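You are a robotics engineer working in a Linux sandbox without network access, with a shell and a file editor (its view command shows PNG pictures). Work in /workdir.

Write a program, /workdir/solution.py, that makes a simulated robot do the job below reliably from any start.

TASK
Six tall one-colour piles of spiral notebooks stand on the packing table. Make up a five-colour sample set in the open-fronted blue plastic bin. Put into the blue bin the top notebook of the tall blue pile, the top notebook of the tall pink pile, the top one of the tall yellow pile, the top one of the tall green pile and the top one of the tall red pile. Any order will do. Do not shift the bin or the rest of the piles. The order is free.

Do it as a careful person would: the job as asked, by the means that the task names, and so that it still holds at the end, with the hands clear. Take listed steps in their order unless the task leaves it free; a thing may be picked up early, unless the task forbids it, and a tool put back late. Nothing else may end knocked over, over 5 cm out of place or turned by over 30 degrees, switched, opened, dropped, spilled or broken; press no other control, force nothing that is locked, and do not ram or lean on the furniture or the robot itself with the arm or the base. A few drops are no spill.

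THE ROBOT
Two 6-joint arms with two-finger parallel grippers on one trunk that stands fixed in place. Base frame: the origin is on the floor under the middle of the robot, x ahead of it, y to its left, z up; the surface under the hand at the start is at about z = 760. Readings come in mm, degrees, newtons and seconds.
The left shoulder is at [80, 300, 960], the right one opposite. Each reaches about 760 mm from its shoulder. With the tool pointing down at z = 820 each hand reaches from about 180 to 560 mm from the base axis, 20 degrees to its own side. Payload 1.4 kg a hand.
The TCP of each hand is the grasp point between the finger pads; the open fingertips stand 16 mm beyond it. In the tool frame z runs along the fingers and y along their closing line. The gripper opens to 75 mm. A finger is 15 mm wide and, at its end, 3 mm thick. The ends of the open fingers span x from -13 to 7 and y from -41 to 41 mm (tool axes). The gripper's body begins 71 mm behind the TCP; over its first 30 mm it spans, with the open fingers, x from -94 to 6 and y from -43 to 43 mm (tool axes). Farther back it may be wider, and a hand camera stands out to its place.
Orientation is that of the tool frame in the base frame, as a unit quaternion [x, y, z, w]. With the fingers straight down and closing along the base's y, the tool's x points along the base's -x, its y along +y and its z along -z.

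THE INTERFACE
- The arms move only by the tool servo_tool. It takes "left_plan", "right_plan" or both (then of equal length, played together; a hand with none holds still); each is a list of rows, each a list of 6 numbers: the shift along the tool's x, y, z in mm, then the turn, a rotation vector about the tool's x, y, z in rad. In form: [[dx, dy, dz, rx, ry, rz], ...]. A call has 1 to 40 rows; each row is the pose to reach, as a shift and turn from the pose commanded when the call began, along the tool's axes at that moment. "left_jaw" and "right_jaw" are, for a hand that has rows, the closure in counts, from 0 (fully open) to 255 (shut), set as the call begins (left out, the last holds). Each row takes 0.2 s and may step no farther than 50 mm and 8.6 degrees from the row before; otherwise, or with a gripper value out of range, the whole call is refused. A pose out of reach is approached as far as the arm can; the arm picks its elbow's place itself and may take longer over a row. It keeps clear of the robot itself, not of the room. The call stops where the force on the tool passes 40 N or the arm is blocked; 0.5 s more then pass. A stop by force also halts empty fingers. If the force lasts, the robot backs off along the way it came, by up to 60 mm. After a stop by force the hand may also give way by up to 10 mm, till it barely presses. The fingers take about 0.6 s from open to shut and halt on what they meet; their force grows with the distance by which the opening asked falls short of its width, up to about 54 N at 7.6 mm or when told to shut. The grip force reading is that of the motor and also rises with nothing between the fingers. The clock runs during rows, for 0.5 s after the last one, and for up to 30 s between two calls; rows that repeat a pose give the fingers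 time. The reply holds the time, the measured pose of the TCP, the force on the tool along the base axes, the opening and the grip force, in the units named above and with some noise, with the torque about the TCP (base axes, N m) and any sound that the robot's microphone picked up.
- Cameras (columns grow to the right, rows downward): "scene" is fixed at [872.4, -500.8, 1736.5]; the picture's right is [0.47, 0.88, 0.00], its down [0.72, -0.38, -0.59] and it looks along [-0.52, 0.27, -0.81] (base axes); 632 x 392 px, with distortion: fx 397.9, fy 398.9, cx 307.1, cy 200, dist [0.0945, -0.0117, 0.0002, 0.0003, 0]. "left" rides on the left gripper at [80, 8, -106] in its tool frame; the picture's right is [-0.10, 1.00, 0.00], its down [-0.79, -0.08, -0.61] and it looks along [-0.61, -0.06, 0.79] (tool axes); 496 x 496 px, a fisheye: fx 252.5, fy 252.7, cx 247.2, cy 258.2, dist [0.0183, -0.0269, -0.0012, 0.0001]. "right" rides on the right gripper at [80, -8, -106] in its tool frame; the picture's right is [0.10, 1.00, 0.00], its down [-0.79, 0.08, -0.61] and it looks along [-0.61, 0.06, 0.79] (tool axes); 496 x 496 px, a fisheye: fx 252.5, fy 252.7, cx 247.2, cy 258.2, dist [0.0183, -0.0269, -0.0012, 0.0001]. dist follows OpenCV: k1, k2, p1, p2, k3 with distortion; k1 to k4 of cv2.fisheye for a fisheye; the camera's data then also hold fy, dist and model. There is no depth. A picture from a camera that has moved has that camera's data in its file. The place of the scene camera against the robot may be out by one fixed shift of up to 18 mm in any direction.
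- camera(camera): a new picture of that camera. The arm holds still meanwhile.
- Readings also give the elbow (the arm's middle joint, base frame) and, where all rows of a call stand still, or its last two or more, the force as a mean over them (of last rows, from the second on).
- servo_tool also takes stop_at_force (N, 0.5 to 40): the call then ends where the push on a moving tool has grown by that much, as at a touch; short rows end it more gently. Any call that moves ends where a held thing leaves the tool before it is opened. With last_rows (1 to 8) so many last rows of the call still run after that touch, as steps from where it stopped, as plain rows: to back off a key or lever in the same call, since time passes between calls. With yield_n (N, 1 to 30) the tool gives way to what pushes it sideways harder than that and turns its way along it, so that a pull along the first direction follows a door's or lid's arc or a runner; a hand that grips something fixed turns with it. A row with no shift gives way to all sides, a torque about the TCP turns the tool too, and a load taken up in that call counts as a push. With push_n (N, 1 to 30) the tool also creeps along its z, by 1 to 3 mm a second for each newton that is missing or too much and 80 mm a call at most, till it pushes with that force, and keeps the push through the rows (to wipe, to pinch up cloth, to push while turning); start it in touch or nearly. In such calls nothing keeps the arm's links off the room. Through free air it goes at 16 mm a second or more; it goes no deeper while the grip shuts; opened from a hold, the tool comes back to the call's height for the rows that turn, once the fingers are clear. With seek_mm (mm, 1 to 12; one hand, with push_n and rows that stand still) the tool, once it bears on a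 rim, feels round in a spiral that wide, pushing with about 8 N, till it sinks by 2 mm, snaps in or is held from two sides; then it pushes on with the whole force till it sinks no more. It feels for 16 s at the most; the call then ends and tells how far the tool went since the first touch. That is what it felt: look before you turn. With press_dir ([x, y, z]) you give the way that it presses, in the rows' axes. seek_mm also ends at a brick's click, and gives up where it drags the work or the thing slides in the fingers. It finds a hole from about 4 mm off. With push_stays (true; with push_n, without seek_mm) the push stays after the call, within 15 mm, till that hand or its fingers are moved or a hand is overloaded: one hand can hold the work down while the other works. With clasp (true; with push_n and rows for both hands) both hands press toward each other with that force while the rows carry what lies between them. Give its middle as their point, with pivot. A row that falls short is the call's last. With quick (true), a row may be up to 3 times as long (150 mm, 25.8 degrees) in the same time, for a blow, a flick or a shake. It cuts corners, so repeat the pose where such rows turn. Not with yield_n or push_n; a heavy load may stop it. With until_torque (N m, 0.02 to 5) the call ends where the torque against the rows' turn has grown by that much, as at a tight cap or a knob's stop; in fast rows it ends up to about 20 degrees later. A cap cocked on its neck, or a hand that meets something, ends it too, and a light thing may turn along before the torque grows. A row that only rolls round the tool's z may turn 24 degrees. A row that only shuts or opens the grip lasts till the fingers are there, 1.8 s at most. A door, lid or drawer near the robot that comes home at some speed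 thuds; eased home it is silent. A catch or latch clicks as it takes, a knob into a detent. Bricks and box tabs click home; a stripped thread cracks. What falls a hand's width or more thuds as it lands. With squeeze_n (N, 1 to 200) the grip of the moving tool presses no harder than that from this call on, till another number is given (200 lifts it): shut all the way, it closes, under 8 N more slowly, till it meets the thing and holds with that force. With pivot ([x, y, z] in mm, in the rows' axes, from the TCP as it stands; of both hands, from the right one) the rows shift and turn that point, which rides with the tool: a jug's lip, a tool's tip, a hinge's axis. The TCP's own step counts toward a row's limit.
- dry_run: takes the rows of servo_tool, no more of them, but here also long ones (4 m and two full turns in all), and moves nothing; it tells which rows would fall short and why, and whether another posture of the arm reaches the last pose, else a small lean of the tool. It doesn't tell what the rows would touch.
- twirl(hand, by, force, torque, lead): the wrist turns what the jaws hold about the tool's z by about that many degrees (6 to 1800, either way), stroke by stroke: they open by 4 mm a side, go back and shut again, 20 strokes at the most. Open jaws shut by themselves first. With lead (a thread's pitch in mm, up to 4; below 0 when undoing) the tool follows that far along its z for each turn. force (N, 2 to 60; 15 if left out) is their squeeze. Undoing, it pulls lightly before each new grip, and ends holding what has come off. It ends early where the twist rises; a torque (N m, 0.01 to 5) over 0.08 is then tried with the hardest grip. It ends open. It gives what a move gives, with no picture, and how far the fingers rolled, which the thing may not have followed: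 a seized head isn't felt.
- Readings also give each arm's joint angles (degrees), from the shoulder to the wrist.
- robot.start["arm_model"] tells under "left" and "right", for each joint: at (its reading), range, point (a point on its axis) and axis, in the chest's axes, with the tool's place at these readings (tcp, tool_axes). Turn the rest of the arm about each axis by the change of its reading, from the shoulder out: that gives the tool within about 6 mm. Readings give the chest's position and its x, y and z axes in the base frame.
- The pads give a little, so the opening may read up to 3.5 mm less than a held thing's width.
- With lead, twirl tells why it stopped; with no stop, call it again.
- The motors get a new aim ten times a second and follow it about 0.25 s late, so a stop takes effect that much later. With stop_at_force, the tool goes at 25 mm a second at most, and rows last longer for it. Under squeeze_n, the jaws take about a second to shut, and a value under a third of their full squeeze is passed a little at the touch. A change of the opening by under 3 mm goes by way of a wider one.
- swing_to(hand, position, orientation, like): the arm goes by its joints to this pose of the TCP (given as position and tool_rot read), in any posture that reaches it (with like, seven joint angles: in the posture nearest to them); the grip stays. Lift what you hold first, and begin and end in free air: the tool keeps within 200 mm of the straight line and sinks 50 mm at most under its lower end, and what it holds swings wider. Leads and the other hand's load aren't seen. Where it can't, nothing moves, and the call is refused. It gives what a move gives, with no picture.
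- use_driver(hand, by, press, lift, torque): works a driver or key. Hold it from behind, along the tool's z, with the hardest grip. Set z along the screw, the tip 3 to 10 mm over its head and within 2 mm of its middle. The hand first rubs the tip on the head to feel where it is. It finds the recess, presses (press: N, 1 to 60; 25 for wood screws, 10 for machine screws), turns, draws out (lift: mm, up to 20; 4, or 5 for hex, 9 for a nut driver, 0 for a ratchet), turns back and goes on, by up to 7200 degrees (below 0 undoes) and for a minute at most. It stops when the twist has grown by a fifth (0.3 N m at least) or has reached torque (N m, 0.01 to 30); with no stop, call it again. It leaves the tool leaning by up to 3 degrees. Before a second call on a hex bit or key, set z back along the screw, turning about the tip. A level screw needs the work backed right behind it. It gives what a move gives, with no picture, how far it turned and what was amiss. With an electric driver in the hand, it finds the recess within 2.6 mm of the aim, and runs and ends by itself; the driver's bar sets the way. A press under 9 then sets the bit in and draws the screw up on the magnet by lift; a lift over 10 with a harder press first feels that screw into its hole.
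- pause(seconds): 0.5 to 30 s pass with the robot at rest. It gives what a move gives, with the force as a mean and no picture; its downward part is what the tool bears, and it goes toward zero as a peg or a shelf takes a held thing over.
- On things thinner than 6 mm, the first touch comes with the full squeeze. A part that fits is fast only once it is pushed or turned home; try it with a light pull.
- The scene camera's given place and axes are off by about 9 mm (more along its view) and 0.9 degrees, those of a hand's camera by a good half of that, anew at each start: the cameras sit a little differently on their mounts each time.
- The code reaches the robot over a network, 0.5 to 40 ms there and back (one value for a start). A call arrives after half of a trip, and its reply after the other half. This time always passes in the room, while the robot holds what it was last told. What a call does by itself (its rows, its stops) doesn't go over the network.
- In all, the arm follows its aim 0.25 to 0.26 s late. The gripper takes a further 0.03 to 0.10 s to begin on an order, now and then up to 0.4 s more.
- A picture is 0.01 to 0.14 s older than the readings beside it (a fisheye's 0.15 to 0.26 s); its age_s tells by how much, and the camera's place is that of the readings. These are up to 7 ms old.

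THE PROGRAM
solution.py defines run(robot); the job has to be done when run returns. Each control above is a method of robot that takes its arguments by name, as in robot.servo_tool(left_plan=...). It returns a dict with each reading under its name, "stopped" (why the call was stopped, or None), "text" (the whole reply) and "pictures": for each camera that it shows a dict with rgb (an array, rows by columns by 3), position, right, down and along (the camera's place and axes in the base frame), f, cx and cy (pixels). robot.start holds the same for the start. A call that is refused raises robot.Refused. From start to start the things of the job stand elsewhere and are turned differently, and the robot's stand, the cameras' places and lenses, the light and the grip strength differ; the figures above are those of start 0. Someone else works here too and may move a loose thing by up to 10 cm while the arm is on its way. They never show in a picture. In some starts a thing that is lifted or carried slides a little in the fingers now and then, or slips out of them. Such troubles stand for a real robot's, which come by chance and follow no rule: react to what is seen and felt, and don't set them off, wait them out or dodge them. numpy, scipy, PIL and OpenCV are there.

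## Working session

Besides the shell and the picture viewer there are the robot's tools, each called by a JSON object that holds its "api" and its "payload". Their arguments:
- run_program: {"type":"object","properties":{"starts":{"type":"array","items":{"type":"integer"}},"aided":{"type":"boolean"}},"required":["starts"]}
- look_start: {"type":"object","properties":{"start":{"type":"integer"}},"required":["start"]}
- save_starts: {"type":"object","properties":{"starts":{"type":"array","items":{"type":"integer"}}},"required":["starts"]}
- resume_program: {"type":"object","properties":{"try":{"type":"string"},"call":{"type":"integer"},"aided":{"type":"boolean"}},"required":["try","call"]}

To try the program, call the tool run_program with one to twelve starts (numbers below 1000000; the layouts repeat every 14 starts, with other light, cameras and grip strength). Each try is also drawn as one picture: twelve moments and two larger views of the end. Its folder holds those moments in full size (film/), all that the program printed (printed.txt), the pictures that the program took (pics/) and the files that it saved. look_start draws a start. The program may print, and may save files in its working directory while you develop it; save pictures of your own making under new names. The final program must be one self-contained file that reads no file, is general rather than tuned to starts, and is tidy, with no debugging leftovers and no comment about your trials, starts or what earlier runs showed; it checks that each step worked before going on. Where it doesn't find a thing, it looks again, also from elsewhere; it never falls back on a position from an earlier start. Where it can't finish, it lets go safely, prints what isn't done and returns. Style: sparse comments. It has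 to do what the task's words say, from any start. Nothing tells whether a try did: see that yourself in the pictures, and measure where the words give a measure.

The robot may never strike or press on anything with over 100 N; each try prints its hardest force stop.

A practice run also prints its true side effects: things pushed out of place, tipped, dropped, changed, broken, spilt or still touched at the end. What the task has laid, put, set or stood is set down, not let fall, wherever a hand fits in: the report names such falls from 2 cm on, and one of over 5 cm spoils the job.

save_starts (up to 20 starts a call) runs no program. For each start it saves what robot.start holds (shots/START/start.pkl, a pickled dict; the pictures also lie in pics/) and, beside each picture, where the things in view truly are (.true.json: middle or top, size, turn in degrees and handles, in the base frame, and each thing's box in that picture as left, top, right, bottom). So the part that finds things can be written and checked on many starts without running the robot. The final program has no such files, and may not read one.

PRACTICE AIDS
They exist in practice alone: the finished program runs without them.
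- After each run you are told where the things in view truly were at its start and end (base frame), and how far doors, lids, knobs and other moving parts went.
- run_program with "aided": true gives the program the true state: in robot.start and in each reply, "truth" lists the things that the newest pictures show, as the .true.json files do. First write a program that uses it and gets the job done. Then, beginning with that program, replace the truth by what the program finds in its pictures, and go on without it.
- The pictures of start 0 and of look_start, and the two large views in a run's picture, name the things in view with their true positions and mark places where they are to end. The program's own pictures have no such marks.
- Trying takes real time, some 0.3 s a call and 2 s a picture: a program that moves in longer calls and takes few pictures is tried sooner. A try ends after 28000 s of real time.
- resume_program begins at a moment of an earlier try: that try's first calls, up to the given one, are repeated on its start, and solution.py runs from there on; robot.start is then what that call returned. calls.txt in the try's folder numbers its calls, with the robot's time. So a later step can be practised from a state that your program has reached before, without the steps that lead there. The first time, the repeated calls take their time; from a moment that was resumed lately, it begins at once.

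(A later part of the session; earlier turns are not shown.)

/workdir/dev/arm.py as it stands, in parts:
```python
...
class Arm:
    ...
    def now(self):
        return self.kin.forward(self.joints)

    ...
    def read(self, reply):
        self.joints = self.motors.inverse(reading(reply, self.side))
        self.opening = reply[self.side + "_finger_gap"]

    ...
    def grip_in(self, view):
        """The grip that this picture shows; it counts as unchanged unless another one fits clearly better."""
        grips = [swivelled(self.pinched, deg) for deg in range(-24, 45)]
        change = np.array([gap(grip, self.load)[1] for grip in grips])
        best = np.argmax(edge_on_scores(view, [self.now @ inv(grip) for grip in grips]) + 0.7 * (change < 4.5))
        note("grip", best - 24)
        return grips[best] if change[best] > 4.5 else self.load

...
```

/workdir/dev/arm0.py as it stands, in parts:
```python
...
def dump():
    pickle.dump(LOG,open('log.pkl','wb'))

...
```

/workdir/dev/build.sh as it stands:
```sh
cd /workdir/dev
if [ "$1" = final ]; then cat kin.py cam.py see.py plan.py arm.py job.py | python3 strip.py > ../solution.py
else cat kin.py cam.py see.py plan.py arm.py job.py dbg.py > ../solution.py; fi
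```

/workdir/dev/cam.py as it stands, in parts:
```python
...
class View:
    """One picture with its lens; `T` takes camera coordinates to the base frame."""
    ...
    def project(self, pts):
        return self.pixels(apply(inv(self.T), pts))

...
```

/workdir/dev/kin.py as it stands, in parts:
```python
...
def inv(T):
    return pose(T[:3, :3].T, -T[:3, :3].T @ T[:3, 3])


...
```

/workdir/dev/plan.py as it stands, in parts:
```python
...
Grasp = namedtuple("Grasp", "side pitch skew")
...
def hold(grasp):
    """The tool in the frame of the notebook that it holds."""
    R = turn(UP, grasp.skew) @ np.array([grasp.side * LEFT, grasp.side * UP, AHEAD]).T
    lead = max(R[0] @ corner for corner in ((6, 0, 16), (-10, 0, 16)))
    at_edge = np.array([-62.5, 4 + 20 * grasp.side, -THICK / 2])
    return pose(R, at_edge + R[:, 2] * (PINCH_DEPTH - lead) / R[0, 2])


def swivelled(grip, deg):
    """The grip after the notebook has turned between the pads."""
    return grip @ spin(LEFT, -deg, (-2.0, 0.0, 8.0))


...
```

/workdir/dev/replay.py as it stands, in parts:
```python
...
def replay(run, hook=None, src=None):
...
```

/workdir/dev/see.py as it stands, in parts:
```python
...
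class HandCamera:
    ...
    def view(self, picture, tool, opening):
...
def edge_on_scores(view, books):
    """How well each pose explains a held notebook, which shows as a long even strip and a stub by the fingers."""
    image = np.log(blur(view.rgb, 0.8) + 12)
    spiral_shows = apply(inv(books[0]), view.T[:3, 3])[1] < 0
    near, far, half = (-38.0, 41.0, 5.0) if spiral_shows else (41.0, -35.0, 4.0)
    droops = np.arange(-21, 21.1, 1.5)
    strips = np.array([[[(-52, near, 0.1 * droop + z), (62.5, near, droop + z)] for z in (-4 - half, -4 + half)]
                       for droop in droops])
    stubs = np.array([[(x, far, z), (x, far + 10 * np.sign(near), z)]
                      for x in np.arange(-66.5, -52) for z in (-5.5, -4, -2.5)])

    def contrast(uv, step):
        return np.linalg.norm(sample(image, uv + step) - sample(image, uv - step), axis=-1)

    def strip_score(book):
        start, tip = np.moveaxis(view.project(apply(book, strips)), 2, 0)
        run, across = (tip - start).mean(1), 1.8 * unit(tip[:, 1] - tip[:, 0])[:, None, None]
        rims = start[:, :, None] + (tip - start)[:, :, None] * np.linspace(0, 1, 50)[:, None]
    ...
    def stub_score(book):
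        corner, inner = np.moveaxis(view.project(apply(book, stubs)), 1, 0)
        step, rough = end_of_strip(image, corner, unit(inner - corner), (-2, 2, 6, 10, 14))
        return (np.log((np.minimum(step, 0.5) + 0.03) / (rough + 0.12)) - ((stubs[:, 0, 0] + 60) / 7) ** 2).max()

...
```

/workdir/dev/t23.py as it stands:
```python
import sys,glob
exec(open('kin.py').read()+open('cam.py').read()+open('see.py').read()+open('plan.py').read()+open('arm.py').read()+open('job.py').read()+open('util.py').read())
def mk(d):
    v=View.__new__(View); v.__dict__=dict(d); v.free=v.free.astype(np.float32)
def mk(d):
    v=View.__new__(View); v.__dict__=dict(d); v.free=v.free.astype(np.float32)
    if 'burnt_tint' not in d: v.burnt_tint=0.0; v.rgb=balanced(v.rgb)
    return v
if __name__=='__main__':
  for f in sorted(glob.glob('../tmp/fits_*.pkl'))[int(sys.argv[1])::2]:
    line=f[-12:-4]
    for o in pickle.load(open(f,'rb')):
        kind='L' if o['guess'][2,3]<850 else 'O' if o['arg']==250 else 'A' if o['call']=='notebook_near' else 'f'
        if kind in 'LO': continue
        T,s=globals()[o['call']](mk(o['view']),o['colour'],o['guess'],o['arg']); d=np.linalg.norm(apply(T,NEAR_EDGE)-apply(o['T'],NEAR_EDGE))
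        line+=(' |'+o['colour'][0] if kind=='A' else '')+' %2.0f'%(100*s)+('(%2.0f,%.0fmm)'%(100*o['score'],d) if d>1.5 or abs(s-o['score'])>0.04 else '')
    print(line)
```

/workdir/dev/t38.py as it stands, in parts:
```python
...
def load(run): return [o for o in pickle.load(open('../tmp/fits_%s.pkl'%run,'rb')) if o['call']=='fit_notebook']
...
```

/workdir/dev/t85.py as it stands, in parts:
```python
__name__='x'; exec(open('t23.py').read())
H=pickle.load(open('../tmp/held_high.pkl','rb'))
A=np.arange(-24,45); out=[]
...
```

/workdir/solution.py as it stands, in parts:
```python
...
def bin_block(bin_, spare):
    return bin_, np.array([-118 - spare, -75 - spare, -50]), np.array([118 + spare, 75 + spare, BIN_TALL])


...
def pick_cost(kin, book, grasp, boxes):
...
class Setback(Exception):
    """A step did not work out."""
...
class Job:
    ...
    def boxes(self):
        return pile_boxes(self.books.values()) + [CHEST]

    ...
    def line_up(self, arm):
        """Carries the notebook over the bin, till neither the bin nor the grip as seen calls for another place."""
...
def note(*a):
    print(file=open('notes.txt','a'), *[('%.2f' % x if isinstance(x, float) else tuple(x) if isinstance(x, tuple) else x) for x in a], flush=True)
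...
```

{"api": "run_program", "payload": {"starts": [147,148,155,144], "aided": true}}

```text
start 147: the program ran to its end; ended at 252 s after 147 calls; force stops 0; side effects: none; picture: runs/023_start147/film.png
truly, at the start (base frame, mm): spiral notebook middle [715.0, -25.0, 906.0], turned 90.0 degrees; parts bin middle [457.0, 362.0, 822.0], turned 100.0 degrees; spiral notebook middle [720.0, 78.0, 906.0], turned 90.0 degrees; spiral notebook middle [715.0, 192.0, 896.0], turned 90.0 degrees; spiral notebook middle [719.0, 422.0, 924.0], turned 90.0 degrees; spiral notebook middle [714.0, 312.0, 916.0], turned 90.0 degrees; far ear of the mailer box flap middle [572.0, -249.0, 826.0], turned to 0.0 degrees (shut 95.0, open 0.0); mailer box flap middle [681.0, -245.0, 826.0], turned to 0.1 degrees (shut 100.0, open 0.0); exercise book middle [688.0, -357.0, 832.0], turned -70.0 degrees; wrapped exercise book pack middle [696.0, -332.0, 854.0], turned -68.0 degrees; notebook cover middle [714.0, 317.0, 919.0], turned to -0.0 degrees (shut 0.0, open 185.0); mailer box lid middle [696.0, -401.0, 826.0], turned to -0.0 degrees (shut 0.0, open 170.0); mailer box middle [696.0, -398.0, 792.0], turned 95.0 degrees; notebook cover middle [715.0, 196.0, 900.0], turned to -0.0 degrees (shut 0.0, open 185.0); notebook cover middle [732.0, 323.0, 900.0], turned to -0.0 degrees (shut 0.0, open 185.0); spiral notebook middle [732.0, 328.0, 896.0], turned -90.0 degrees
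truly, at the end (base frame, mm): spiral notebook middle [506.0, 353.0, 769.0], turned 105.0 degrees; parts bin middle [457.0, 362.0, 822.0], turned 100.0 degrees; spiral notebook middle [497.0, 395.0, 808.0], turned 97.0 degrees; spiral notebook middle [499.0, 392.0, 798.0], turned 100.0 degrees; notebook cover middle [496.0, 401.0, 811.0], turned to -0.0 degrees (shut 0.0, open 185.0); notebook cover middle [498.0, 397.0, 801.0], turned to -0.0 degrees (shut 0.0, open 185.0); notebook cover middle [505.0, 358.0, 773.0], turned to -0.0 degrees (shut 0.0, open 185.0); far ear of the mailer box flap middle [572.0, -249.0, 826.0], turned to 0.0 degrees (shut 95.0, open 0.0); exercise book middle [688.0, -357.0, 832.0], turned -70.0 degrees; notebook cover middle [744.0, 423.0, 918.0], turned to -0.0 degrees (shut 0.0, open 185.0); spiral notebook middle [743.0, 418.0, 913.0], turned 86.0 degrees; mailer box lid middle [696.0, -401.0, 826.0], turned to -0.0 degrees (shut 0.0, open 170.0); notebook cover middle [744.0, 430.0, 909.0], turned to -0.0 degrees (shut 0.0, open 185.0); wrapped exercise book pack middle [696.0, -332.0, 854.0], turned -68.0 degrees; spiral notebook middle [744.0, 435.0, 905.0], turned -94.0 degrees; stiff spiral notebook middle [743.0, 419.0, 896.0], turned 88.0 degrees
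truly, parts that move: far ear of the mailer box flap turns from 95 (shut) to 0 (open) degrees: 0 at the start, 0 to 0 on the way, 0 at the end; mailer box flap turns from 100 (shut) to 0 (open) degrees: 0.1 at the start, 0.1 to 0.1 on the way, 0.1 at the end; notebook cover turns from 0 (shut) to 185 (open) degrees: -0 at the start, -0 to -0 on the way, -0 at the end; mailer box lid turns from 0 (shut) to 170 (open) degrees: -0 at the start, -0 to -0 on the way, -0 at the end; notebook cover turns from 0 (shut) to 185 (open) degrees: -0 at the start, -0 to -0 on the way, -0 at the end; notebook cover turns from 0 (shut) to 185 (open) degrees: -0 at the start, -0 to -0 on the way, -0 at the end; notebook cover turns from 0 (shut) to 185 (open) degrees: -0 at the start, -0 to -0 on the way, -0 at the end; notebook cover turns from 0 (shut) to 185 (open) degrees: -0 at the start, -0 to -0 on the way, -0 at the end
All five notebooks lie in the bin.

start 148: the program ran to its end; ended at 268 s after 143 calls; force stops 0; side effects: none; picture: runs/023_start148/film.png
truly, at the start (base frame, mm): spiral notebook middle [715.0, -75.0, 906.0], turned 90.0 degrees; parts bin middle [390.0, 99.0, 822.0], turned -45.0 degrees; spiral notebook middle [720.0, 28.0, 906.0], turned 90.0 degrees; spiral notebook middle [715.0, 142.0, 896.0], turned 90.0 degrees; spiral notebook middle [719.0, 372.0, 924.0], turned 90.0 degrees; spiral notebook middle [714.0, 262.0, 916.0], turned 90.0 degrees; far ear of the mailer box flap middle [572.0, -299.0, 826.0], turned to 0.0 degrees (shut 95.0, open 0.0); mailer box flap middle [681.0, -295.0, 826.0], turned to 0.1 degrees (shut 100.0, open 0.0); wrapped exercise book pack middle [696.0, -382.0, 854.0], turned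 -68.0 degrees; exercise book middle [688.0, -407.0, 832.0], turned -70.0 degrees; notebook cover middle [714.0, 267.0, 919.0], turned to -0.0 degrees (shut 0.0, open 185.0); notebook cover middle [719.0, 376.0, 928.0], turned to -0.0 degrees (shut 0.0, open 185.0); spiral notebook middle [732.0, 278.0, 896.0], turned -90.0 degrees; stiff spiral notebook middle [733.0, 277.0, 878.0], turned -88.0 degrees; stiff spiral notebook middle [735.0, 261.0, 887.0], turned 91.0 degrees; notebook cover middle [735.0, 267.0, 909.0], turned to -0.0 degrees (shut 0.0, open 185.0)
truly, at the end (base frame, mm): parts bin middle [390.0, 99.0, 822.0], turned -45.0 degrees; spiral notebook middle [409.0, 143.0, 780.0], turned 128.0 degrees; spiral notebook middle [420.0, 137.0, 791.0], turned 133.0 degrees; spiral notebook middle [418.0, 137.0, 811.0], turned 132.0 degrees; spiral notebook middle [413.0, 145.0, 799.0], turned 134.0 degrees; far ear of the mailer box flap middle [572.0, -299.0, 826.0], turned to 0.0 degrees (shut 95.0, open 0.0); notebook cover middle [409.0, 149.0, 803.0], turned to -0.0 degrees (shut 0.0, open 185.0); notebook cover middle [414.0, 141.0, 814.0], turned to -0.0 degrees (shut 0.0, open 185.0); notebook cover middle [406.0, 147.0, 784.0], turned to -0.0 degrees (shut 0.0, open 185.0); exercise book middle [688.0, -407.0, 832.0], turned -70.0 degrees; wrapped exercise book pack middle [696.0, -382.0, 854.0], turned -68.0 degrees; notebook cover middle [744.0, 373.0, 918.0], turned to -0.0 degrees (shut 0.0, open 185.0); mailer box lid middle [696.0, -451.0, 826.0], turned to -0.0 degrees (shut 0.0, open 170.0); notebook cover middle [744.0, 381.0, 909.0], turned to -0.0 degrees (shut 0.0, open 185.0); spiral notebook middle [744.0, 386.0, 905.0], turned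 -94.0 degrees; spiral notebook middle [743.0, 369.0, 913.0], turned 86.0 degrees
truly, parts that move: far ear of the mailer box flap turns from 95 (shut) to 0 (open) degrees: 0 at the start, 0 to 0 on the way, 0 at the end; mailer box flap turns from 100 (shut) to 0 (open) degrees: 0.1 at the start, 0.1 to 0.1 on the way, 0.1 at the end; notebook cover turns from 0 (shut) to 185 (open) degrees: -0 at the start, -0 to -0 on the way, -0 at the end; notebook cover turns from 0 (shut) to 185 (open) degrees: -0 at the start, -0 to -0 on the way, -0 at the end; notebook cover turns from 0 (shut) to 185 (open) degrees: -0 at the start, -0 to -0 on the way, -0 at the end; mailer box lid turns from 0 (shut) to 170 (open) degrees: -0 at the start, -0 to -0 on the way, -0 at the end; notebook cover turns from 0 (shut) to 185 (open) degrees: -0 at the start, -0 to -0 on the way, -0 at the end; near ear of the mailer box flap turns from 95 (shut) to 0 (open) degrees: 0 at the start, 0 to 0 on the way, 0 at the end
All five notebooks lie in the bin.

start 155: the program ran to its end; ended at 272 s after 150 calls; force stops 0; side effects: none; picture: runs/023_start155/film.png
truly, at the start (base frame, mm): spiral notebook middle [715.0, -175.0, 906.0], turned 90.0 degrees; parts bin middle [321.0, -118.0, 822.0], turned 180.0 degrees; spiral notebook middle [720.0, -72.0, 906.0], turned 90.0 degrees; spiral notebook middle [715.0, 42.0, 896.0], turned 90.0 degrees; spiral notebook middle [719.0, 272.0, 924.0], turned 90.0 degrees; spiral notebook middle [714.0, 162.0, 916.0], turned 90.0 degrees; far ear of the mailer box flap middle [572.0, -399.0, 826.0], turned to 0.0 degrees (shut 95.0, open 0.0); mailer box flap middle [681.0, -395.0, 826.0], turned to 0.1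 degrees (shut 100.0, open 0.0); notebook cover middle [719.0, 276.0, 928.0], turned to -0.0 degrees (shut 0.0, open 185.0); notebook cover middle [714.0, 167.0, 919.0], turned to -0.0 degrees (shut 0.0, open 185.0); notebook cover middle [715.0, -170.0, 910.0], turned to -0.0 degrees (shut 0.0, open 185.0); stiff spiral notebook middle [744.0, 286.0, 870.0], turned -92.0 degrees; stiff spiral notebook middle [743.0, 270.0, 896.0], turned 88.0 degrees; spiral notebook middle [744.0, 286.0, 905.0], turned -94.0 degrees; notebook cover middle [744.0, 281.0, 909.0], turned to -0.0 degrees (shut 0.0, open 185.0); spiral notebook middle [743.0, 269.0, 913.0], turned 86.0 degrees
truly, at the end (base frame, mm): spiral notebook middle [303.0, -73.0, 769.0], turned 176.0 degrees; parts bin middle [321.0, -118.0, 822.0], turned 179.0 degrees; spiral notebook middle [303.0, -81.0, 780.0], turned -9.0 degrees; spiral notebook middle [307.0, -74.0, 791.0], turned 175.0 degrees; spiral notebook middle [318.0, -169.0, 802.0], turned -2.0 degrees; spiral notebook middle [320.0, -165.0, 792.0], turned 7.0 degrees; far ear of the mailer box flap middle [572.0, -399.0, 826.0], turned to 0.0 degrees (shut 95.0, open 0.0); notebook cover middle [323.0, -170.0, 806.0], turned to -0.0 degrees (shut 0.0, open 185.0); binding coil middle [689.0, 558.0, 886.0], turned -176.0 degrees; notebook cover middle [324.0, -166.0, 796.0], turned to -0.0 degrees (shut 0.0, open 185.0); binding coil middle [704.0, 559.0, 886.0], turned -176.0 degrees; wrapped exercise book pack middle [696.0, -482.0, 854.0], turned -68.0 degrees; exercise book middle [688.0, -507.0, 832.0], turned -70.0 degrees; mailer box flap middle [681.0, -395.0, 826.0], turned to 0.1 degrees (shut 100.0, open 0.0); ream of copy paper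 middle [699.0, 567.0, 842.0], turned 93.0 degrees; mailer box lid middle [696.0, -551.0, 826.0], turned to -0.0 degrees (shut 0.0, open 170.0)
truly, parts that move: far ear of the mailer box flap turns from 95 (shut) to 0 (open) degrees: 0 at the start, 0 to 0 on the way, 0 at the end; mailer box flap turns from 100 (shut) to 0 (open) degrees: 0.1 at the start, 0.1 to 0.1 on the way, 0.1 at the end; notebook cover turns from 0 (shut) to 185 (open) degrees: -0 at the start, -0 to -0 on the way, -0 at the end; notebook cover turns from 0 (shut) to 185 (open) degrees: -0 at the start, -0 to -0 on the way, -0 at the end; notebook cover turns from 0 (shut) to 185 (open) degrees: -0 at the start, -0 to -0 on the way, -0 at the end; notebook cover turns from 0 (shut) to 185 (open) degrees: -0 at the start, -0 to -0 on the way, -0 at the end; notebook cover turns from 0 (shut) to 185 (open) degrees: -0 at the start, -0 to -0 on the way, -0 at the end; notebook cover turns from 0 (shut) to 185 (open) degrees: -0 at the start, -0 to -0 on the way, -0 at the end
All five notebooks lie in the bin.

start 144: the simulator could not run this start; take another
```

```bash
cd /workdir/runs && for s in 147 148 155; do echo "== $s"; grep -h 'SETBACK\|WEAK\|!!\|survey\|Trace' 023_start$s/notes.txt | head; grep -h '^grip' 023_start$s/notes.txt | tr '\n' ' '; echo; grep -h '   way' 023_start$s/notes.txt | head -4; done
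```

```text
== 147
survey 0.72 ['blue', 'pink', 'yellow', 'green', 'red']
grip 2 grip 0 grip -1 grip 1 grip 3 grip 4 grip 0 grip -4 grip 0 grip -4 
   way 0.72 0.69 0.03
   way 0.79 0.89 -0.07
   way 0.87 0.73 0.22
   way 0.80 0.59 0.43
== 148
survey 0.91 ['blue', 'pink', 'yellow', 'green', 'red']
WEAK 0.36 [ 26.   -0.2 -18.4   1.3   1.8   0.6]
WEAK 0.39 [ 15.8  -1.5 -20.8  -1.7   7.6  -1.3]
WEAK 0.13 [  7.4   1.3 -18.   -3.4   4.9   0.9]
grip 0 grip -6 grip -1 grip -2 grip 1 grip 1 grip 4 grip 4 grip 2 grip -4 
   way 0.91 0.72 0.19
   way 0.88 0.69 0.38
   way 0.82 0.88 0.32
   way 0.84 0.58 0.58
== 155
survey 0.95 ['blue', 'pink', 'yellow', 'green', 'red']
grip 0 grip -4 grip -3 grip -3 grip -1 grip -1 grip 0 grip 0 grip -7 grip -11 
   way 0.95 0.80 0.15
   way 0.88 0.71 0.31
   way 0.91 0.78 0.44
   way 0.86 0.52 0.77
```

View /workdir/runs/023_start155/film.png

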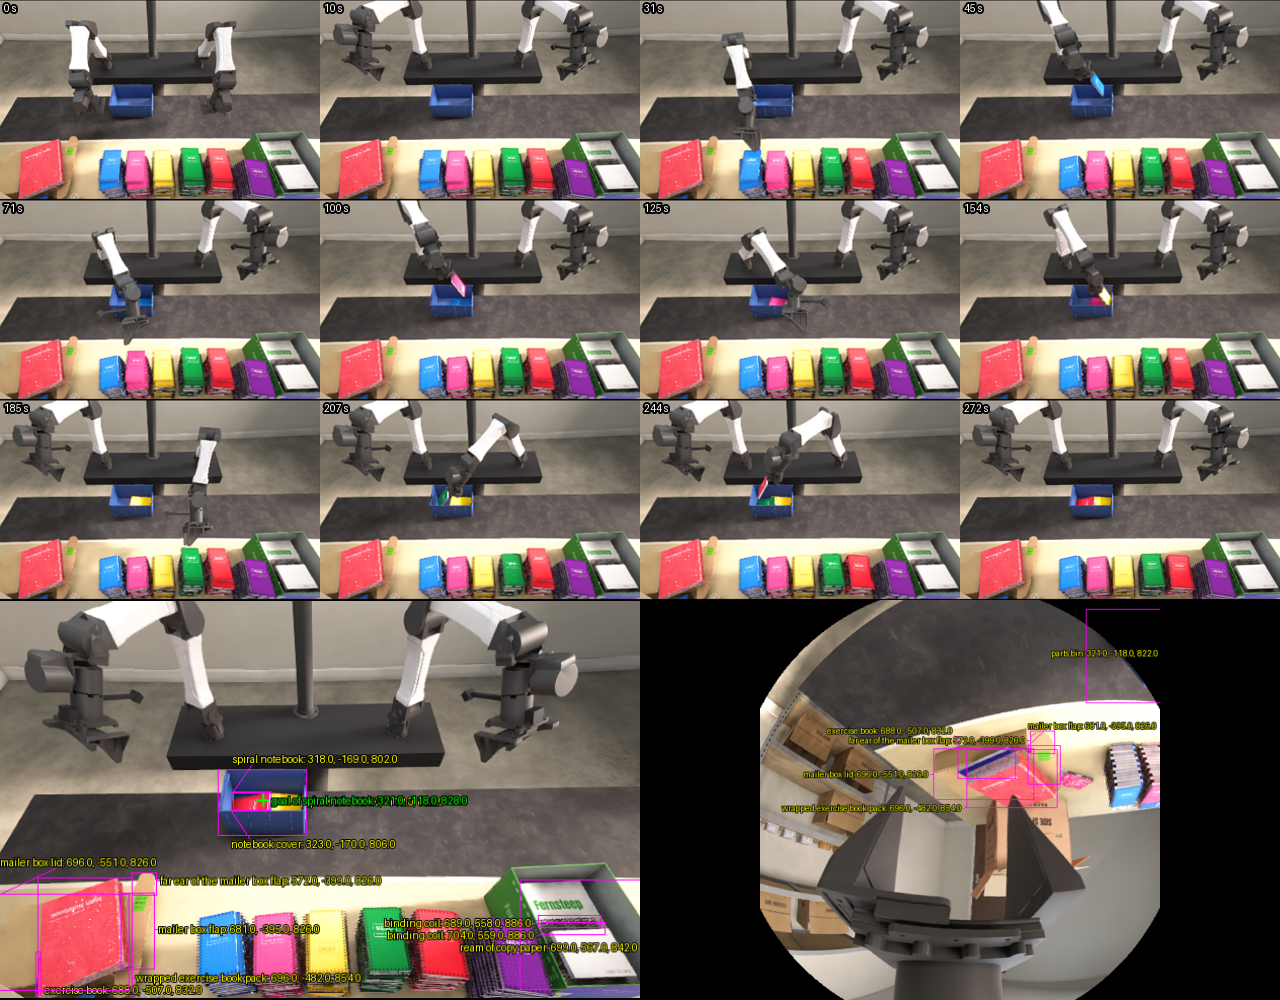

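```bash
cd /workdir/runs && grep -h 'true \(away\|down\)\|^grip\|^choose\|^(' 023_start155/notes.txt | tail -16; cd ../dev; cat > t94.py <<'E'
import pickle,sys,cv2,numpy as np
from replay import replay
ims=[]
def hook(G,r):
    f=G['Arm'].grip_in
    def g(self,view):
        out=f(self,view); im=cv2.resize(view.rgb[:,:,::-1],None,fx=2,fy=2,interpolation=cv2.INTER_CUBIC)
        for grip,col in ((self.pinched,(0,255,0)),(out,(0,0,255))):
            for p in view.project(G['apply'](self.now@G['inv'](grip),[(x,y,-4) for x in (-62.5,62.5) for y in (-38,41)])): cv2.circle(im,tuple((p*2+.5).astype(int).tolist()),5,col,1)
        ims.append(im[130:760,380:620]); return out
    G['Arm'].grip_in=g
replay(sys.argv[1],hook)
cv2.imwrite('/workdir/tmp/a.png',np.hstack(ims[-6:]))
E
python3 t94.py 023_start155
```

```text
choose left (-1, 25, 0) 6.40
  true away [676.0, 171.0, 1006.0] 21 [976.0, 1037.0] [-14.  -15.3  79.2]
(1, 8, 58, 1) 2
grip 0
(1, 8, 58, 1) 2
grip 0
  true down [323.0, -178.0, 819.0] 54 [763.0, 874.0] [-24.7  -5.4  70.4]
choose left (-1, 25, 0) 5.02
  true away [676.0, 271.0, 999.0] 32 [960.0, 1038.0] [-12.3  -6.2  79.4]
  true away [320.0, -165.0, 792.0] 19 [763.0, 821.0] [ 415.8  343.5 -153.2]
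(1, 0, 66, 1) 6
grip -7
(1, 8, 66, 1) 5
grip -11
  true down [316.0, -190.0, 836.0] 63 [775.0, 898.0] [-22.   -3.9  70.7]
  true down [320.0, -165.0, 792.0] 23 [762.0, 822.0] [-31.7  37.9  98. ]
All five notebooks lie in the bin.
```

View /workdir/tmp/a.png

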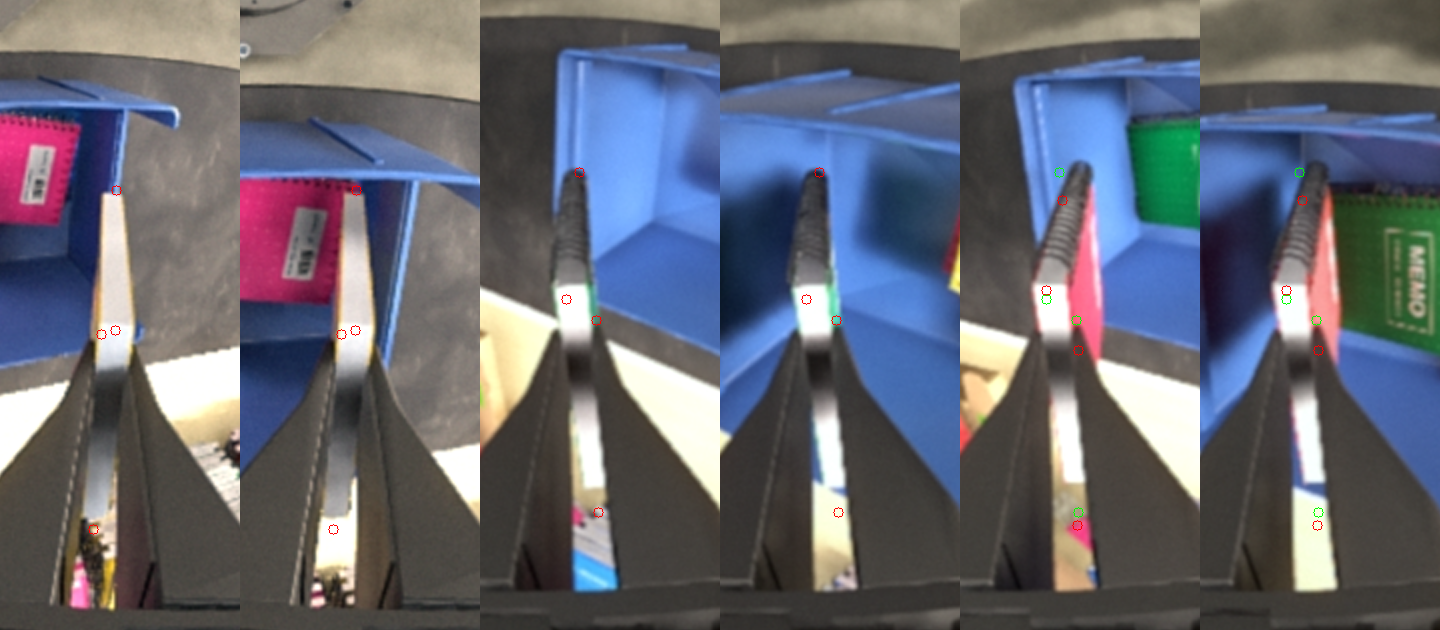

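```bash
cd /workdir/dev; cat > t95.py <<'E'
import pickle,sys,cv2,numpy as np,glob
from replay import replay
out=[]
for d in sorted(glob.glob('/workdir/runs/%s'%sys.argv[1]))[int(sys.argv[2])::2]:
    run=d.split('/')[-1]; out=[]
    def hook(G,r):
        f=G['Arm'].grip_in
        def g(self,view):
            v=dict(view.__dict__); v['T']=G['inv'](self.now)@view.T; v['free']=v['free']>0.5
            out.append(dict(run=run,i=r.i,view=v,pinched=self.pinched)); return f(self,view)
        G['Arm'].grip_in=g
    replay(run,hook)
    pickle.dump(out,open('/workdir/tmp/grip_%s.pkl'%run,'wb'))
E
(OMP_NUM_THREADS=1 python3 t95.py '023_*' 0 & OMP_NUM_THREADS=1 python3 t95.py '023_*' 1; wait) >/dev/null
cat > t96.py <<'E'
__name__='x'; exec(open('t23.py').read())
A=np.arange(-24,45); items=[]
for f in sorted(glob.glob('../tmp/grip_*.pkl')):
    for o in pickle.load(open(f,'rb')): items.append((o['run'],o['i'],mk(o['view']),o['pinched']))
for h in pickle.load(open('../tmp/held_high.pkl','rb')):
    v=View(h['pic']); v.T=h['mount']; items.append((h['run'],h['i'],v,hold(Grasp(*h['grasp']))))
E=[]
for run,i,v,g in items:
    s=edge_on_scores(v,[inv(swivelled(g,d)) for d in A]); e=A[s.argmax()]; E.append(e)
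    if abs(e)>4: print(run,i,e,round(s.max()-s[abs(A)<4.5].max(),1))
print(len(E),np.std(np.clip(E,-6,6)))
E
python3 t96.py
```

```text
023_start147 110 -7 0.6
023_start147 137 -6 0.3
023_start148 25 -6 1.6
023_start148 132 -7 0.6
023_start155 133 -7 1.3
023_start155 139 -23 0.4
010_start12 130 5 0.7
010_start13 25 5 0.1
010_start6 134 5 1.4
010_start6 166 5 0.5
013_start108 72 6 0.5
013_start110 21 7 2.4
013_start110 23 8 4.2
013_start111 77 5 0.2
018_start115 43 5 0.6
018_start115 45 5 0.3
018_start121 110 -6 0.0
019_start122 78 9 0.1
021_start148 123 5 0.5
020_start155 80 26 4.0
020_start155 90 33 4.7
020_start155 92 33 5.0
020_start155 101 -17 1.0
461 2.0123255045635338
```

```bash
cd /workdir/dev; sed -i 's/+ 0.7 \* (change < 4.5))/+ 2 * (change < 4.5))/' arm.py; cp see.py /tmp/see_keep.py; sed -i 's/np.arange(-66.5, -52) for z in (-5.5, -4, -2.5)/np.arange(-66.5, -48) for z in (-6, -4, -2)/; s/((stubs\[:, 0, 0\] + 60) \/ 7) \*\* 2/((stubs[:, 0, 0] + 58) \/ 9) ** 2/' see.py; python3 t96.py
```

```text
023_start147 110 -8 1.0
023_start147 137 -6 0.5
023_start148 25 -6 1.5
023_start148 132 -7 0.4
023_start155 133 -7 0.8
010_start12 130 5 0.6
010_start6 134 5 1.4
010_start6 166 5 0.3
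013_start108 72 6 0.3
013_start110 21 7 2.0
013_start110 23 7 3.8
018_start115 43 5 0.5
018_start115 45 5 0.2
018_start121 110 -6 0.1
021_start148 123 5 0.5
020_start155 80 26 4.0
020_start155 90 33 4.2
020_start155 92 33 4.4
020_start155 101 -17 1.5
461 1.9743200089508675
```

```bash
cd /workdir/dev; sh build.sh; cat >> ../solution.py <<'E'

# TEST: a belief about the grip that is wrong by 22 degrees (blue, yellow, red), and a forced put-back (pink)
_choose, _pinch, _place = Job.choose, Job.pinch, Job.place
S = dict(fail=3)
def choose(self, colour):
    arm, grasp, placing = _choose(self, colour); S['plain'] = grasp; S['colour'] = colour
    if colour in ('blue', 'yellow', 'red'):
        odd = grasp._replace(skew=grasp.skew - 22 * grasp.side)
        if pick_cost(arm.kin, self.books[colour], odd, self.boxes() + [bin_block(self.bin, 20)]) < 5:
            note('TEST odd', odd); return arm, odd, placing
    return arm, grasp, placing
def pinch(self, colour):
    arm = _pinch(self, colour); arm.load = arm.pinched = hold(S['plain']); return arm
def place(self, arm):
    if S['colour'] == 'pink' and S['fail']:
        S['fail'] -= 1; self.line_up(arm); raise Setback('TEST')
    return _place(self, arm)
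Job.choose, Job.pinch, Job.place = choose, pinch, place
E
```

```text
(no output)
```

{"api": "run_program", "payload": {"starts": [1,7,6], "aided": true}}

```text
start 1: the program ran to its end; ended at 558 s after 229 calls; force stops 0; side effects: blue notebook was dropped, not set down; spiral notebook was let fall 14 cm into its place; picture: runs/024_start1/film.png
truly, at the start (base frame, mm): spiral notebook middle [715.0, -175.0, 906.0], turned 90.0 degrees; parts bin middle [321.0, -118.0, 822.0], turned 180.0 degrees; spiral notebook middle [720.0, -72.0, 906.0], turned 90.0 degrees; spiral notebook middle [715.0, 42.0, 896.0], turned 90.0 degrees; spiral notebook middle [719.0, 272.0, 924.0], turned 90.0 degrees; spiral notebook middle [714.0, 162.0, 916.0], turned 90.0 degrees; far ear of the mailer box flap middle [572.0, -399.0, 826.0], turned to 0.0 degrees (shut 95.0, open 0.0); mailer box flap middle [681.0, -395.0, 826.0], turned to 0.1 degrees (shut 100.0, open 0.0); notebook cover middle [719.0, 276.0, 928.0], turned to -0.0 degrees (shut 0.0, open 185.0); notebook cover middle [714.0, 167.0, 919.0], turned to -0.0 degrees (shut 0.0, open 185.0); notebook cover middle [715.0, -170.0, 910.0], turned to -0.0 degrees (shut 0.0, open 185.0); stiff spiral notebook middle [744.0, 286.0, 870.0], turned -92.0 degrees; stiff spiral notebook middle [743.0, 270.0, 896.0], turned 88.0 degrees; spiral notebook middle [744.0, 286.0, 905.0], turned -94.0 degrees; notebook cover middle [744.0, 281.0, 909.0], turned to -0.0 degrees (shut 0.0, open 185.0); spiral notebook middle [743.0, 269.0, 913.0], turned 86.0 degrees
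truly, at the end (base frame, mm): spiral notebook middle [678.0, -254.0, 765.0], turned 73.0 degrees; parts bin middle [300.0, -133.0, 822.0], turned 166.0 degrees; spiral notebook middle [744.0, -76.0, 906.0], turned 86.0 degrees; spiral notebook middle [293.0, -87.0, 769.0], turned 161.0 degrees; spiral notebook middle [302.0, -176.0, 788.0], turned -2.0 degrees; spiral notebook middle [292.0, -174.0, 778.0], turned -2.0 degrees; far ear of the mailer box flap middle [572.0, -399.0, 826.0], turned to 0.0 degrees (shut 95.0, open 0.0); notebook cover middle [307.0, -177.0, 792.0], turned to -0.0 degrees (shut 0.0, open 185.0); notebook cover middle [297.0, -175.0, 782.0], turned to -0.0 degrees (shut 0.0, open 185.0); wrapped exercise book pack middle [696.0, -482.0, 854.0], turned -68.0 degrees; exercise book middle [688.0, -507.0, 832.0], turned -70.0 degrees; mailer box flap middle [681.0, -395.0, 826.0], turned to 0.1 degrees (shut 100.0, open 0.0); mailer box lid middle [696.0, -551.0, 826.0], turned to -0.0 degrees (shut 0.0, open 170.0); copy paper box middle [699.0, 567.0, 844.0], turned 93.0 degrees
truly, parts that move: far ear of the mailer box flap turns from 95 (shut) to 0 (open) degrees: 0 at the start, 0 to 0 on the way, 0 at the end; mailer box flap turns from 100 (shut) to 0 (open) degrees: 0.1 at the start, 0.1 to 0.1 on the way, 0.1 at the end; notebook cover turns from 0 (shut) to 185 (open) degrees: -0 at the start, -0 to -0 on the way, -0 at the end; notebook cover turns from 0 (shut) to 185 (open) degrees: -0 at the start, -0 to -0 on the way, -0 at the end; notebook cover turns from 0 (shut) to 185 (open) degrees: -0 at the start, -0 to -0 on the way, -0 at the end; notebook cover turns from 0 (shut) to 185 (open) degrees: -0 at the start, -0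 to -0 on the way, -0 at the end; notebook cover turns from 0 (shut) to 185 (open) degrees: -0 at the start, -0 to -0 on the way, -0 at the end; notebook cover turns from 0 (shut) to 185 (open) degrees: -0 at the start, -0 to -0 on the way, -0 at the end
blue: the notebook has turned in the fingers
blue: the notebook has turned in the fingers
blue: the notebook has turned in the fingers
pink: TEST
pink: TEST
pink: TEST
red: the left arm does not get where it should
blue: its pile is nowhere to be seen
pink: the finger did not get under the notebook
blue: the fingers missed the notebook
pink: the notebook is no longer on its pile
Not seen in the bin: blue, pink

start 7: the program ran to its end; ended at 588 s after 264 calls; force stops 0; side effects: blue notebook was dropped, not set down; spiral notebook was let fall 6 cm into its place; picture: runs/024_start7/film.png
truly, at the start (base frame, mm): spiral notebook middle [715.0, -25.0, 906.0], turned 90.0 degrees; parts bin middle [457.0, 362.0, 822.0], turned 100.0 degrees; spiral notebook middle [720.0, 78.0, 906.0], turned 90.0 degrees; spiral notebook middle [715.0, 192.0, 896.0], turned 90.0 degrees; spiral notebook middle [719.0, 422.0, 924.0], turned 90.0 degrees; spiral notebook middle [714.0, 312.0, 916.0], turned 90.0 degrees; far ear of the mailer box flap middle [572.0, -249.0, 826.0], turned to 0.0 degrees (shut 95.0, open 0.0); mailer box flap middle [681.0, -245.0, 826.0], turned to 0.1 degrees (shut 100.0, open 0.0); exercise book middle [688.0, -357.0, 832.0], turned -70.0 degrees; wrapped exercise book pack middle [696.0, -332.0, 854.0], turned -68.0 degrees; notebook cover middle [714.0, 317.0, 919.0], turned to -0.0 degrees (shut 0.0, open 185.0); mailer box lid middle [696.0, -401.0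, 826.0], turned to -0.0 degrees (shut 0.0, open 170.0); mailer box middle [696.0, -398.0, 792.0], turned 95.0 degrees; notebook cover middle [715.0, 196.0, 900.0], turned to -0.0 degrees (shut 0.0, open 185.0); notebook cover middle [732.0, 323.0, 900.0], turned to -0.0 degrees (shut 0.0, open 185.0); spiral notebook middle [732.0, 328.0, 896.0], turned -90.0 degrees
truly, at the end (base frame, mm): spiral notebook middle [721.0, -121.0, 822.0], turned 27.0 degrees; parts bin middle [457.0, 362.0, 822.0], turned 100.0 degrees; spiral notebook middle [773.0, 70.0, 906.0], turned 85.0 degrees; spiral notebook middle [504.0, 364.0, 790.0], turned 99.0 degrees; spiral notebook middle [506.0, 355.0, 780.0], turned 98.0 degrees; notebook cover middle [503.0, 369.0, 793.0], turned to -0.0 degrees (shut 0.0, open 185.0); notebook cover middle [505.0, 360.0, 784.0], turned to -0.0 degrees (shut 0.0, open 185.0); notebook cover middle [502.0, 387.0, 773.0], turned to -0.0 degrees (shut 0.0, open 185.0); far ear of the mailer box flap middle [572.0, -249.0, 826.0], turned to 0.0 degrees (shut 95.0, open 0.0); notebook cover middle [744.0, 423.0, 918.0], turned to -0.0 degrees (shut 0.0, open 185.0); exercise book middle [688.0, -357.0, 832.0], turned -70.0 degrees; spiral notebook middle [743.0, 419.0, 913.0], turned 86.0 degrees; notebook cover middle [744.0, 431.0, 909.0], turned to -0.0 degrees (shut 0.0, open 185.0); mailer box lid middle [696.0, -401.0, 826.0], turned to -0.0 degrees (shut 0.0, open 170.0); wrapped exercise book pack middle [696.0, -332.0, 854.0], turned -68.0 degrees; spiral notebook middle [744.0, 436.0, 905.0], turned -94.0 degrees
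truly, parts that move: far ear of the mailer box flap turns from 95 (shut) to 0 (open) degrees: 0 at the start, 0 to 0 on the way, 0 at the end; mailer box flap turns from 100 (shut) to 0 (open) degrees: 0.1 at the start, 0.1 to 0.1 on the way, 0.1 at the end; notebook cover turns from 0 (shut) to 185 (open) degrees: -0 at the start, -0 to -0 on the way, -0 at the end; mailer box lid turns from 0 (shut) to 170 (open) degrees: -0 at the start, -0 to -0 on the way, -0 at the end; notebook cover turns from 0 (shut) to 185 (open) degrees: -0 at the start, -0 to -0 on the way, -0 at the end; notebook cover turns from 0 (shut) to 185 (open) degrees: -0 at the start, -0 to -0 on the way, -0 at the end; notebook cover turns from 0 (shut) to 185 (open) degrees: -0 at the start, -0 to -0 on the way, -0 at the end; notebook cover turns from 0 (shut) to 185 (open) degrees: -0 at the start, -0 to -0 on the way, -0 at the end
blue: the notebook has turned in the fingers
blue: the notebook has turned in the fingers
blue: the notebook has turned in the fingers
pink: TEST
pink: TEST
pink: TEST
yellow: the notebook has turned in the fingers
yellow: the notebook has turned in the fingers
yellow: the notebook has turned in the fingers
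blue: its pile is nowhere to be seen
pink: the fingers missed the notebook
blue: the fingers missed the notebook
pink: the fingers missed the notebook
Not seen in the bin: blue, pink

start 6: the program ran to its end; ended at 974 s after 308 calls; force stops 0; side effects: blue notebook is still touched; blue notebook cover is still touched; yellow notebook was dropped, not set down; spiral notebook was let fall 7 cm into its place; spiral notebook was let fall 3 cm into its place; picture: runs/024_start6/film.png
truly, at the start (base frame, mm): spiral notebook middle [715.0, -75.0, 906.0], turned 90.0 degrees; parts bin middle [418.0, 184.0, 822.0], turned -33.0 degrees; spiral notebook middle [720.0, 28.0, 906.0], turned 90.0 degrees; spiral notebook middle [715.0, 142.0, 896.0], turned 90.0 degrees; spiral notebook middle [719.0, 372.0, 924.0], turned 90.0 degrees; spiral notebook middle [714.0, 262.0, 916.0], turned 90.0 degrees; far ear of the mailer box flap middle [572.0, -299.0, 826.0], turned to 0.0 degrees (shut 95.0, open 0.0); mailer box flap middle [681.0, -295.0, 826.0], turned to 0.1 degrees (shut 100.0, open 0.0); wrapped exercise book pack middle [696.0, -382.0, 854.0], turned -68.0 degrees; exercise book middle [688.0, -407.0, 832.0], turned -70.0 degrees; notebook cover middle [714.0, 267.0, 919.0], turned to -0.0 degrees (shut 0.0, open 185.0); notebook cover middle [719.0, 376.0, 928.0], turned to -0.0 degrees (shut 0.0, open 185.0); spiral notebook middle [732.0, 278.0, 896.0], turned -90.0 degrees; stiff spiral notebook middle [733.0, 277.0, 878.0], turned -88.0 degrees; stiff spiral notebook middle [736.0, 277.0, 861.0], turned -90.0 degrees; stiff spiral notebook middle [735.0, 261.0, 887.0], turned 91.0 degrees
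truly, at the end (base frame, mm): spiral notebook middle [368.0, -486.0, 993.0], turned 146.0 degrees; parts bin middle [418.0, 184.0, 822.0], turned -33.0 degrees; spiral notebook middle [441.0, 222.0, 780.0], turned 144.0 degrees; spiral notebook middle [615.0, 160.0, 765.0], turned 92.0 degrees; spiral notebook middle [716.0, 334.0, 923.0], turned 52.0 degrees; spiral notebook middle [434.0, 232.0, 769.0], turned 147.0 degrees; notebook cover middle [366.0, -480.0, 993.0], turned to -0.0 degrees (shut 0.0, open 185.0); notebook cover middle [430.0, 235.0, 773.0], turned to -0.0 degrees (shut 0.0, open 185.0); notebook cover middle [437.0, 225.0, 783.0], turned to -0.0 degrees (shut 0.0, open 185.0); far ear of the mailer box flap middle [572.0, -300.0, 823.0], turned to 0.0 degrees (shut 95.0, open 0.0); notebook cover middle [719.0, 337.0, 927.0], turned to -0.0 degrees (shut 0.0, open 185.0); wrapped exercise book pack middle [701.0, -411.0, 854.0], turned -54.0 degrees; exercise book middle [688.0, -407.0, 832.0], turned -70.0 degrees; mailer box lid middle [696.0, -451.0, 826.0], turned to -0.0 degrees (shut 0.0, open 170.0); notebook cover middle [744.0, 372.0, 917.0], turned to -0.0 degrees (shut 0.0, open 185.0); binding coil middle [689.0, 658.0, 886.0], turned -176.0 degrees
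truly, parts that move: far ear of the mailer box flap turns from 95 (shut) to 0 (open) degrees: 0 at the start, 0 to 0 on the way, 0 at the end; mailer box flap turns from 100 (shut) to 0 (open) degrees: 0.1 at the start, 0.1 to 0.1 on the way, 0.1 at the end; notebook cover turns from 0 (shut) to 185 (open) degrees: -0 at the start, -0 to -0 on the way, -0 at the end; notebook cover turns from 0 (shut) to 185 (open) degrees: -0 at the start, -0 to -0 on the way, -0 at the end; mailer box lid turns from 0 (shut) to 170 (open) degrees: -0 at the start, -0 to -0 on the way, -0 at the end; notebook cover turns from 0 (shut) to 185 (open) degrees: -0 at the start, -0 to -0 on the way, -0 at the end; notebook cover turns from 0 (shut) to 185 (open) degrees: -0 at the start, -0 to -0 on the way, -0 at the end; near ear of the mailer box flap turns from 95 (shut) to 0 (open) degrees: 0 at the start, 0 to 0 on the way, 0 at the end
blue: this hand does not get into the bin
blue: this hand does not get into the bin
blue: this hand does not get into the bin
blue: the right arm has no clear way
pink: TEST
pink: TEST
pink: TEST
yellow: the notebook has turned in the fingers
yellow: the notebook has turned in the fingers
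yellow: the notebook has turned in the fingers
green: the notebook has turned in the fingers
red: the notebook has turned in the fingers
red: the notebook has turned in the fingers
red: the notebook has turned in the fingers
blue: the finger did not get under the notebook
pink: the notebook has turned in the fingers
pink: the notebook has turned in the fingers
yellow: no steady view of the notebook
red: its pile is nowhere to be seen
blue: the fingers missed the notebook
yellow: the notebook is no longer on its pile
red: its pile is nowhere to be seen
putting back: the right arm does not get where it should
Not seen in the bin: blue, yellow, red
```

```bash
cd /workdir/runs && for s in 1 7 6; do echo "== $s"; grep -h 'TEST\|^grip\|^choose\|^(\|SETB\|true away\|true bin\|!!' 024_start$s/notes.txt | cut -c1-95 | head -62 | sed 's/SETBACK //; s/the notebook has turned in the fingers/TURNED/' | tr '\n' ';'; echo; done; cd ../dev; (OMP_NUM_THREADS=1 python3 t95.py '024_*' 0 & OMP_NUM_THREADS=1 python3 t95.py '024_*' 1; wait) >/dev/null; ls ../tmp/grip_*
```

```text
== 1
  true bin ([321.0, -118.0, 822.0], 180.0);choose right (1, 25, 0) 3.77;TEST odd (1, 25, -22);choose right (1, 25, 0) 3.77;TEST odd (1, 25, -22);  true away [675.0, -173.0, 997.0] 25 [964.0, 1029.0] [10.8  0.6 58.1];(-1, 0, 66, 1) 5;grip 25;(-1, 0, 66, 1) 0;grip 25;(-1, 0, 66, 1) 0;grip 5;blue TURNED;(-1, 0, 66, 1) 0;grip 25;(-1, 0, 66, 1) 0;grip 7;blue TURNED;(-1, 0, 66, 1) 0;grip 25;(-1, 0, 66, 1) 0;grip 10;blue TURNED;choose right (1, 25, 0) 3.77;  true away [677.0, -73.0, 996.0] 24 [964.0, 1028.0] [-18.6  -4.3  55.3];(-1, 0, 66, 1) 5;grip -1;(-1, 0, 66, 1) 5;pink TEST;(-1, 0, 66, 1) 5;grip -1;(-1, 0, 66, 1) 5;pink TEST;(-1, 0, 66, 1) 5;grip -1;(-1, 0, 66, 1) 5;pink TEST;choose right (1, 20, 0) 4.77;  true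 away [667.0, 40.0, 978.0] 19 [951.0, 1005.0] [-17.8  -6.   56. ];(-1, 0, 66, 1) 5;grip 0;(-1, 0, 66, 1) 5;grip 0;  true bin ([321.0, -118.0, 822.0], 179.0);choose left (-1, 25, 0) 7.90;choose left (-1, 25, 0) 6.40;  true away [667.0, 170.0, 998.0] 26 [963.0, 1033.0] [-24.4  -5.1  69.6];(1, 8, 58, 1) 2;grip -3;(1, 8, 58, 1) 2;grip -1;choose left (-1, 25, 0) 5.02;TEST odd (-1, 25, 22);  true away [675.0, 274.0, 1006.0] 27 [972.0, 1040.0] [ 7.5 -5.7 78.6];(1, 0, 66, 1) 6;grip -4;(1, 0, 66, 1) 6;red the left arm does not get where it should;(1, 0, 66, 1) 6;  true bin ([300.0, -133.0, 822.0], 166.0);grip 27;(1, 0, 66, 1) 1;
== 7
  true bin ([457.0, 362.0, 822.0], 100.0);choose left (1, 25, 0) 3.77;TEST odd (1, 25, -22);choose left (1, 25, 0) 3.77;TEST odd (1, 25, -22);  true away [666.0, -21.0, 985.0] 26 [952.0, 1018.0] [-6.9 -2.8 83.9];(-1, 0, 66, 1) 5;grip 24;(-1, 0, 66, 1) 0;grip 24;(-1, 0, 66, 1) 0;grip -4;blue TURNED;(-1, 0, 66, 1) 0;grip 24;(-1, 0, 66, 1) 0;grip -24;blue TURNED;(-1, 0, 66, 1) 0;grip 24;(-1, 0, 66, 1) 0;grip -24;blue TURNED;choose left (1, 25, 0) 3.77;  true away [671.0, 82.0, 986.0] 26 [952.0, 1019.0] [-35.6   0.6  74.7];(-1, 0, 66, 1) 5;grip -2;(-1, 0, 66, 1) 5;pink TEST;(-1, 0, 66, 1) 5;grip -2;(-1, 0, 66, 1) 5;pink TEST;(-1, 0, 66, 1) 5;grip -2;(-1, 0, 66, 1) 5;pink TEST;choose left (1, 25, 0) 3.77;TEST odd (1, 25, -22);  true away [667.0, 193.0, 980.0] 26 [946.0, 1013.0] [-4.2  0.3 87.1];(-1, 0, 66, 1) 5;grip 24;(-1, 0, 66, 1) 0;grip 24;(-1, 0, 66, 1) 0;grip -24;yellow TURNED;(-1, 0, 66, 1) 0;grip 24;(-1, 0, 66, 1) 0;grip -24;yellow TURNED;(-1, 0, 66, 1) 0;grip 24;(-1, 0, 66, 1) 0;grip -3;yellow TURNED;choose left (1, 25, 0) 7.88;  true away [668.0, 319.0, 1000.0] 24 [965.0, 1034.0] [-37.7   2.7  81.2];(-1, 0, 66, 1) 5;grip 0;(-1, 0, 66, 1) 5;
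== 6
  true bin ([418.0, 184.0, 822.0], -33.0);choose right (1, 25, 0) 5.14;TEST odd (1, 25, -22);choose right (1, 25, 0) 5.14;TEST odd (1, 25, -22);  true away [672.0, -72.0, 994.0] 25 [961.0, 1027.0] [-7.1  1.3 74.5];(1, 0, 50, 1) 1;grip 26;blue this hand does not get into the bin;blue this hand does not get into the bin;blue this hand does not get into the bin;blue the right arm has no clear way;choose left (1, 25, -10) 7.38;choose left (1, 25, 0) 5.26;  true away [374.0, -481.0, 992.0] 88 [924.0, 1060.0] [-533.9 -137.8 -210.6];  true away [675.0, 28.0, 992.0] 26 [958.0, 1026.0] [-29.1  -6.5  68. ];(1, 0, 58, 1) 3;grip 1;(1, 0, 58, 1) 3;pink TEST;(1, 0, 58, 1) 3;grip 1;(1, 0, 58, 1) 3;pink TEST;(1, 0, 58, 1) 3;grip 1;(1, 0, 58, 1) 3;pink TEST;choose left (1, 25, 0) 5.03;TEST odd (1, 25, -22);  true away [373.0, -481.0, 992.0] 88 [924.0, 1060.0] [-679.  -104.2   30.2];  true away [672.0, 136.0, 984.0] 25 [952.0, 1016.0] [-2.2 -5.1 79. ];(1, 0, 58, 1) 3;grip 24;(1, 8, 66, 1) 0;grip 24;(1, 8, 66, 1) 0;grip -5;yellow TURNED;(1, 8, 66, 1) 0;grip 23;(1, 8, 66, 1) 0;grip -2;yellow TURNED;(1, 8, 66, 1) 0;grip 24;(1, 8, 66, 1) 0;grip -6;yellow TURNED;choose left (1, 25, -10) 6.57;  true away [373.0, -482.0, 992.0] 88 [924.0, 1061.0] [-786.4 -173.   -62.5];  true away [667.0, 270.0, 1002.0] 24 [968.0, 1036.0] [-9.2 -1.5 73.5];(1, 0, 58, 1) 2;grip 4;(1, 0, 58, 1) 2;grip -21;green TURNED;(1, 0, 58, 1) 2;grip 4;(1, 0, 58, 1) 2;grip -4;choose left (1, 25, 0) 5.33;
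../tmp/grip_023_start147.pkl
../tmp/grip_023_start148.pkl
../tmp/grip_023_start155.pkl
../tmp/grip_024_start1.pkl
../tmp/grip_024_start6.pkl
../tmp/grip_024_start7.pkl
```

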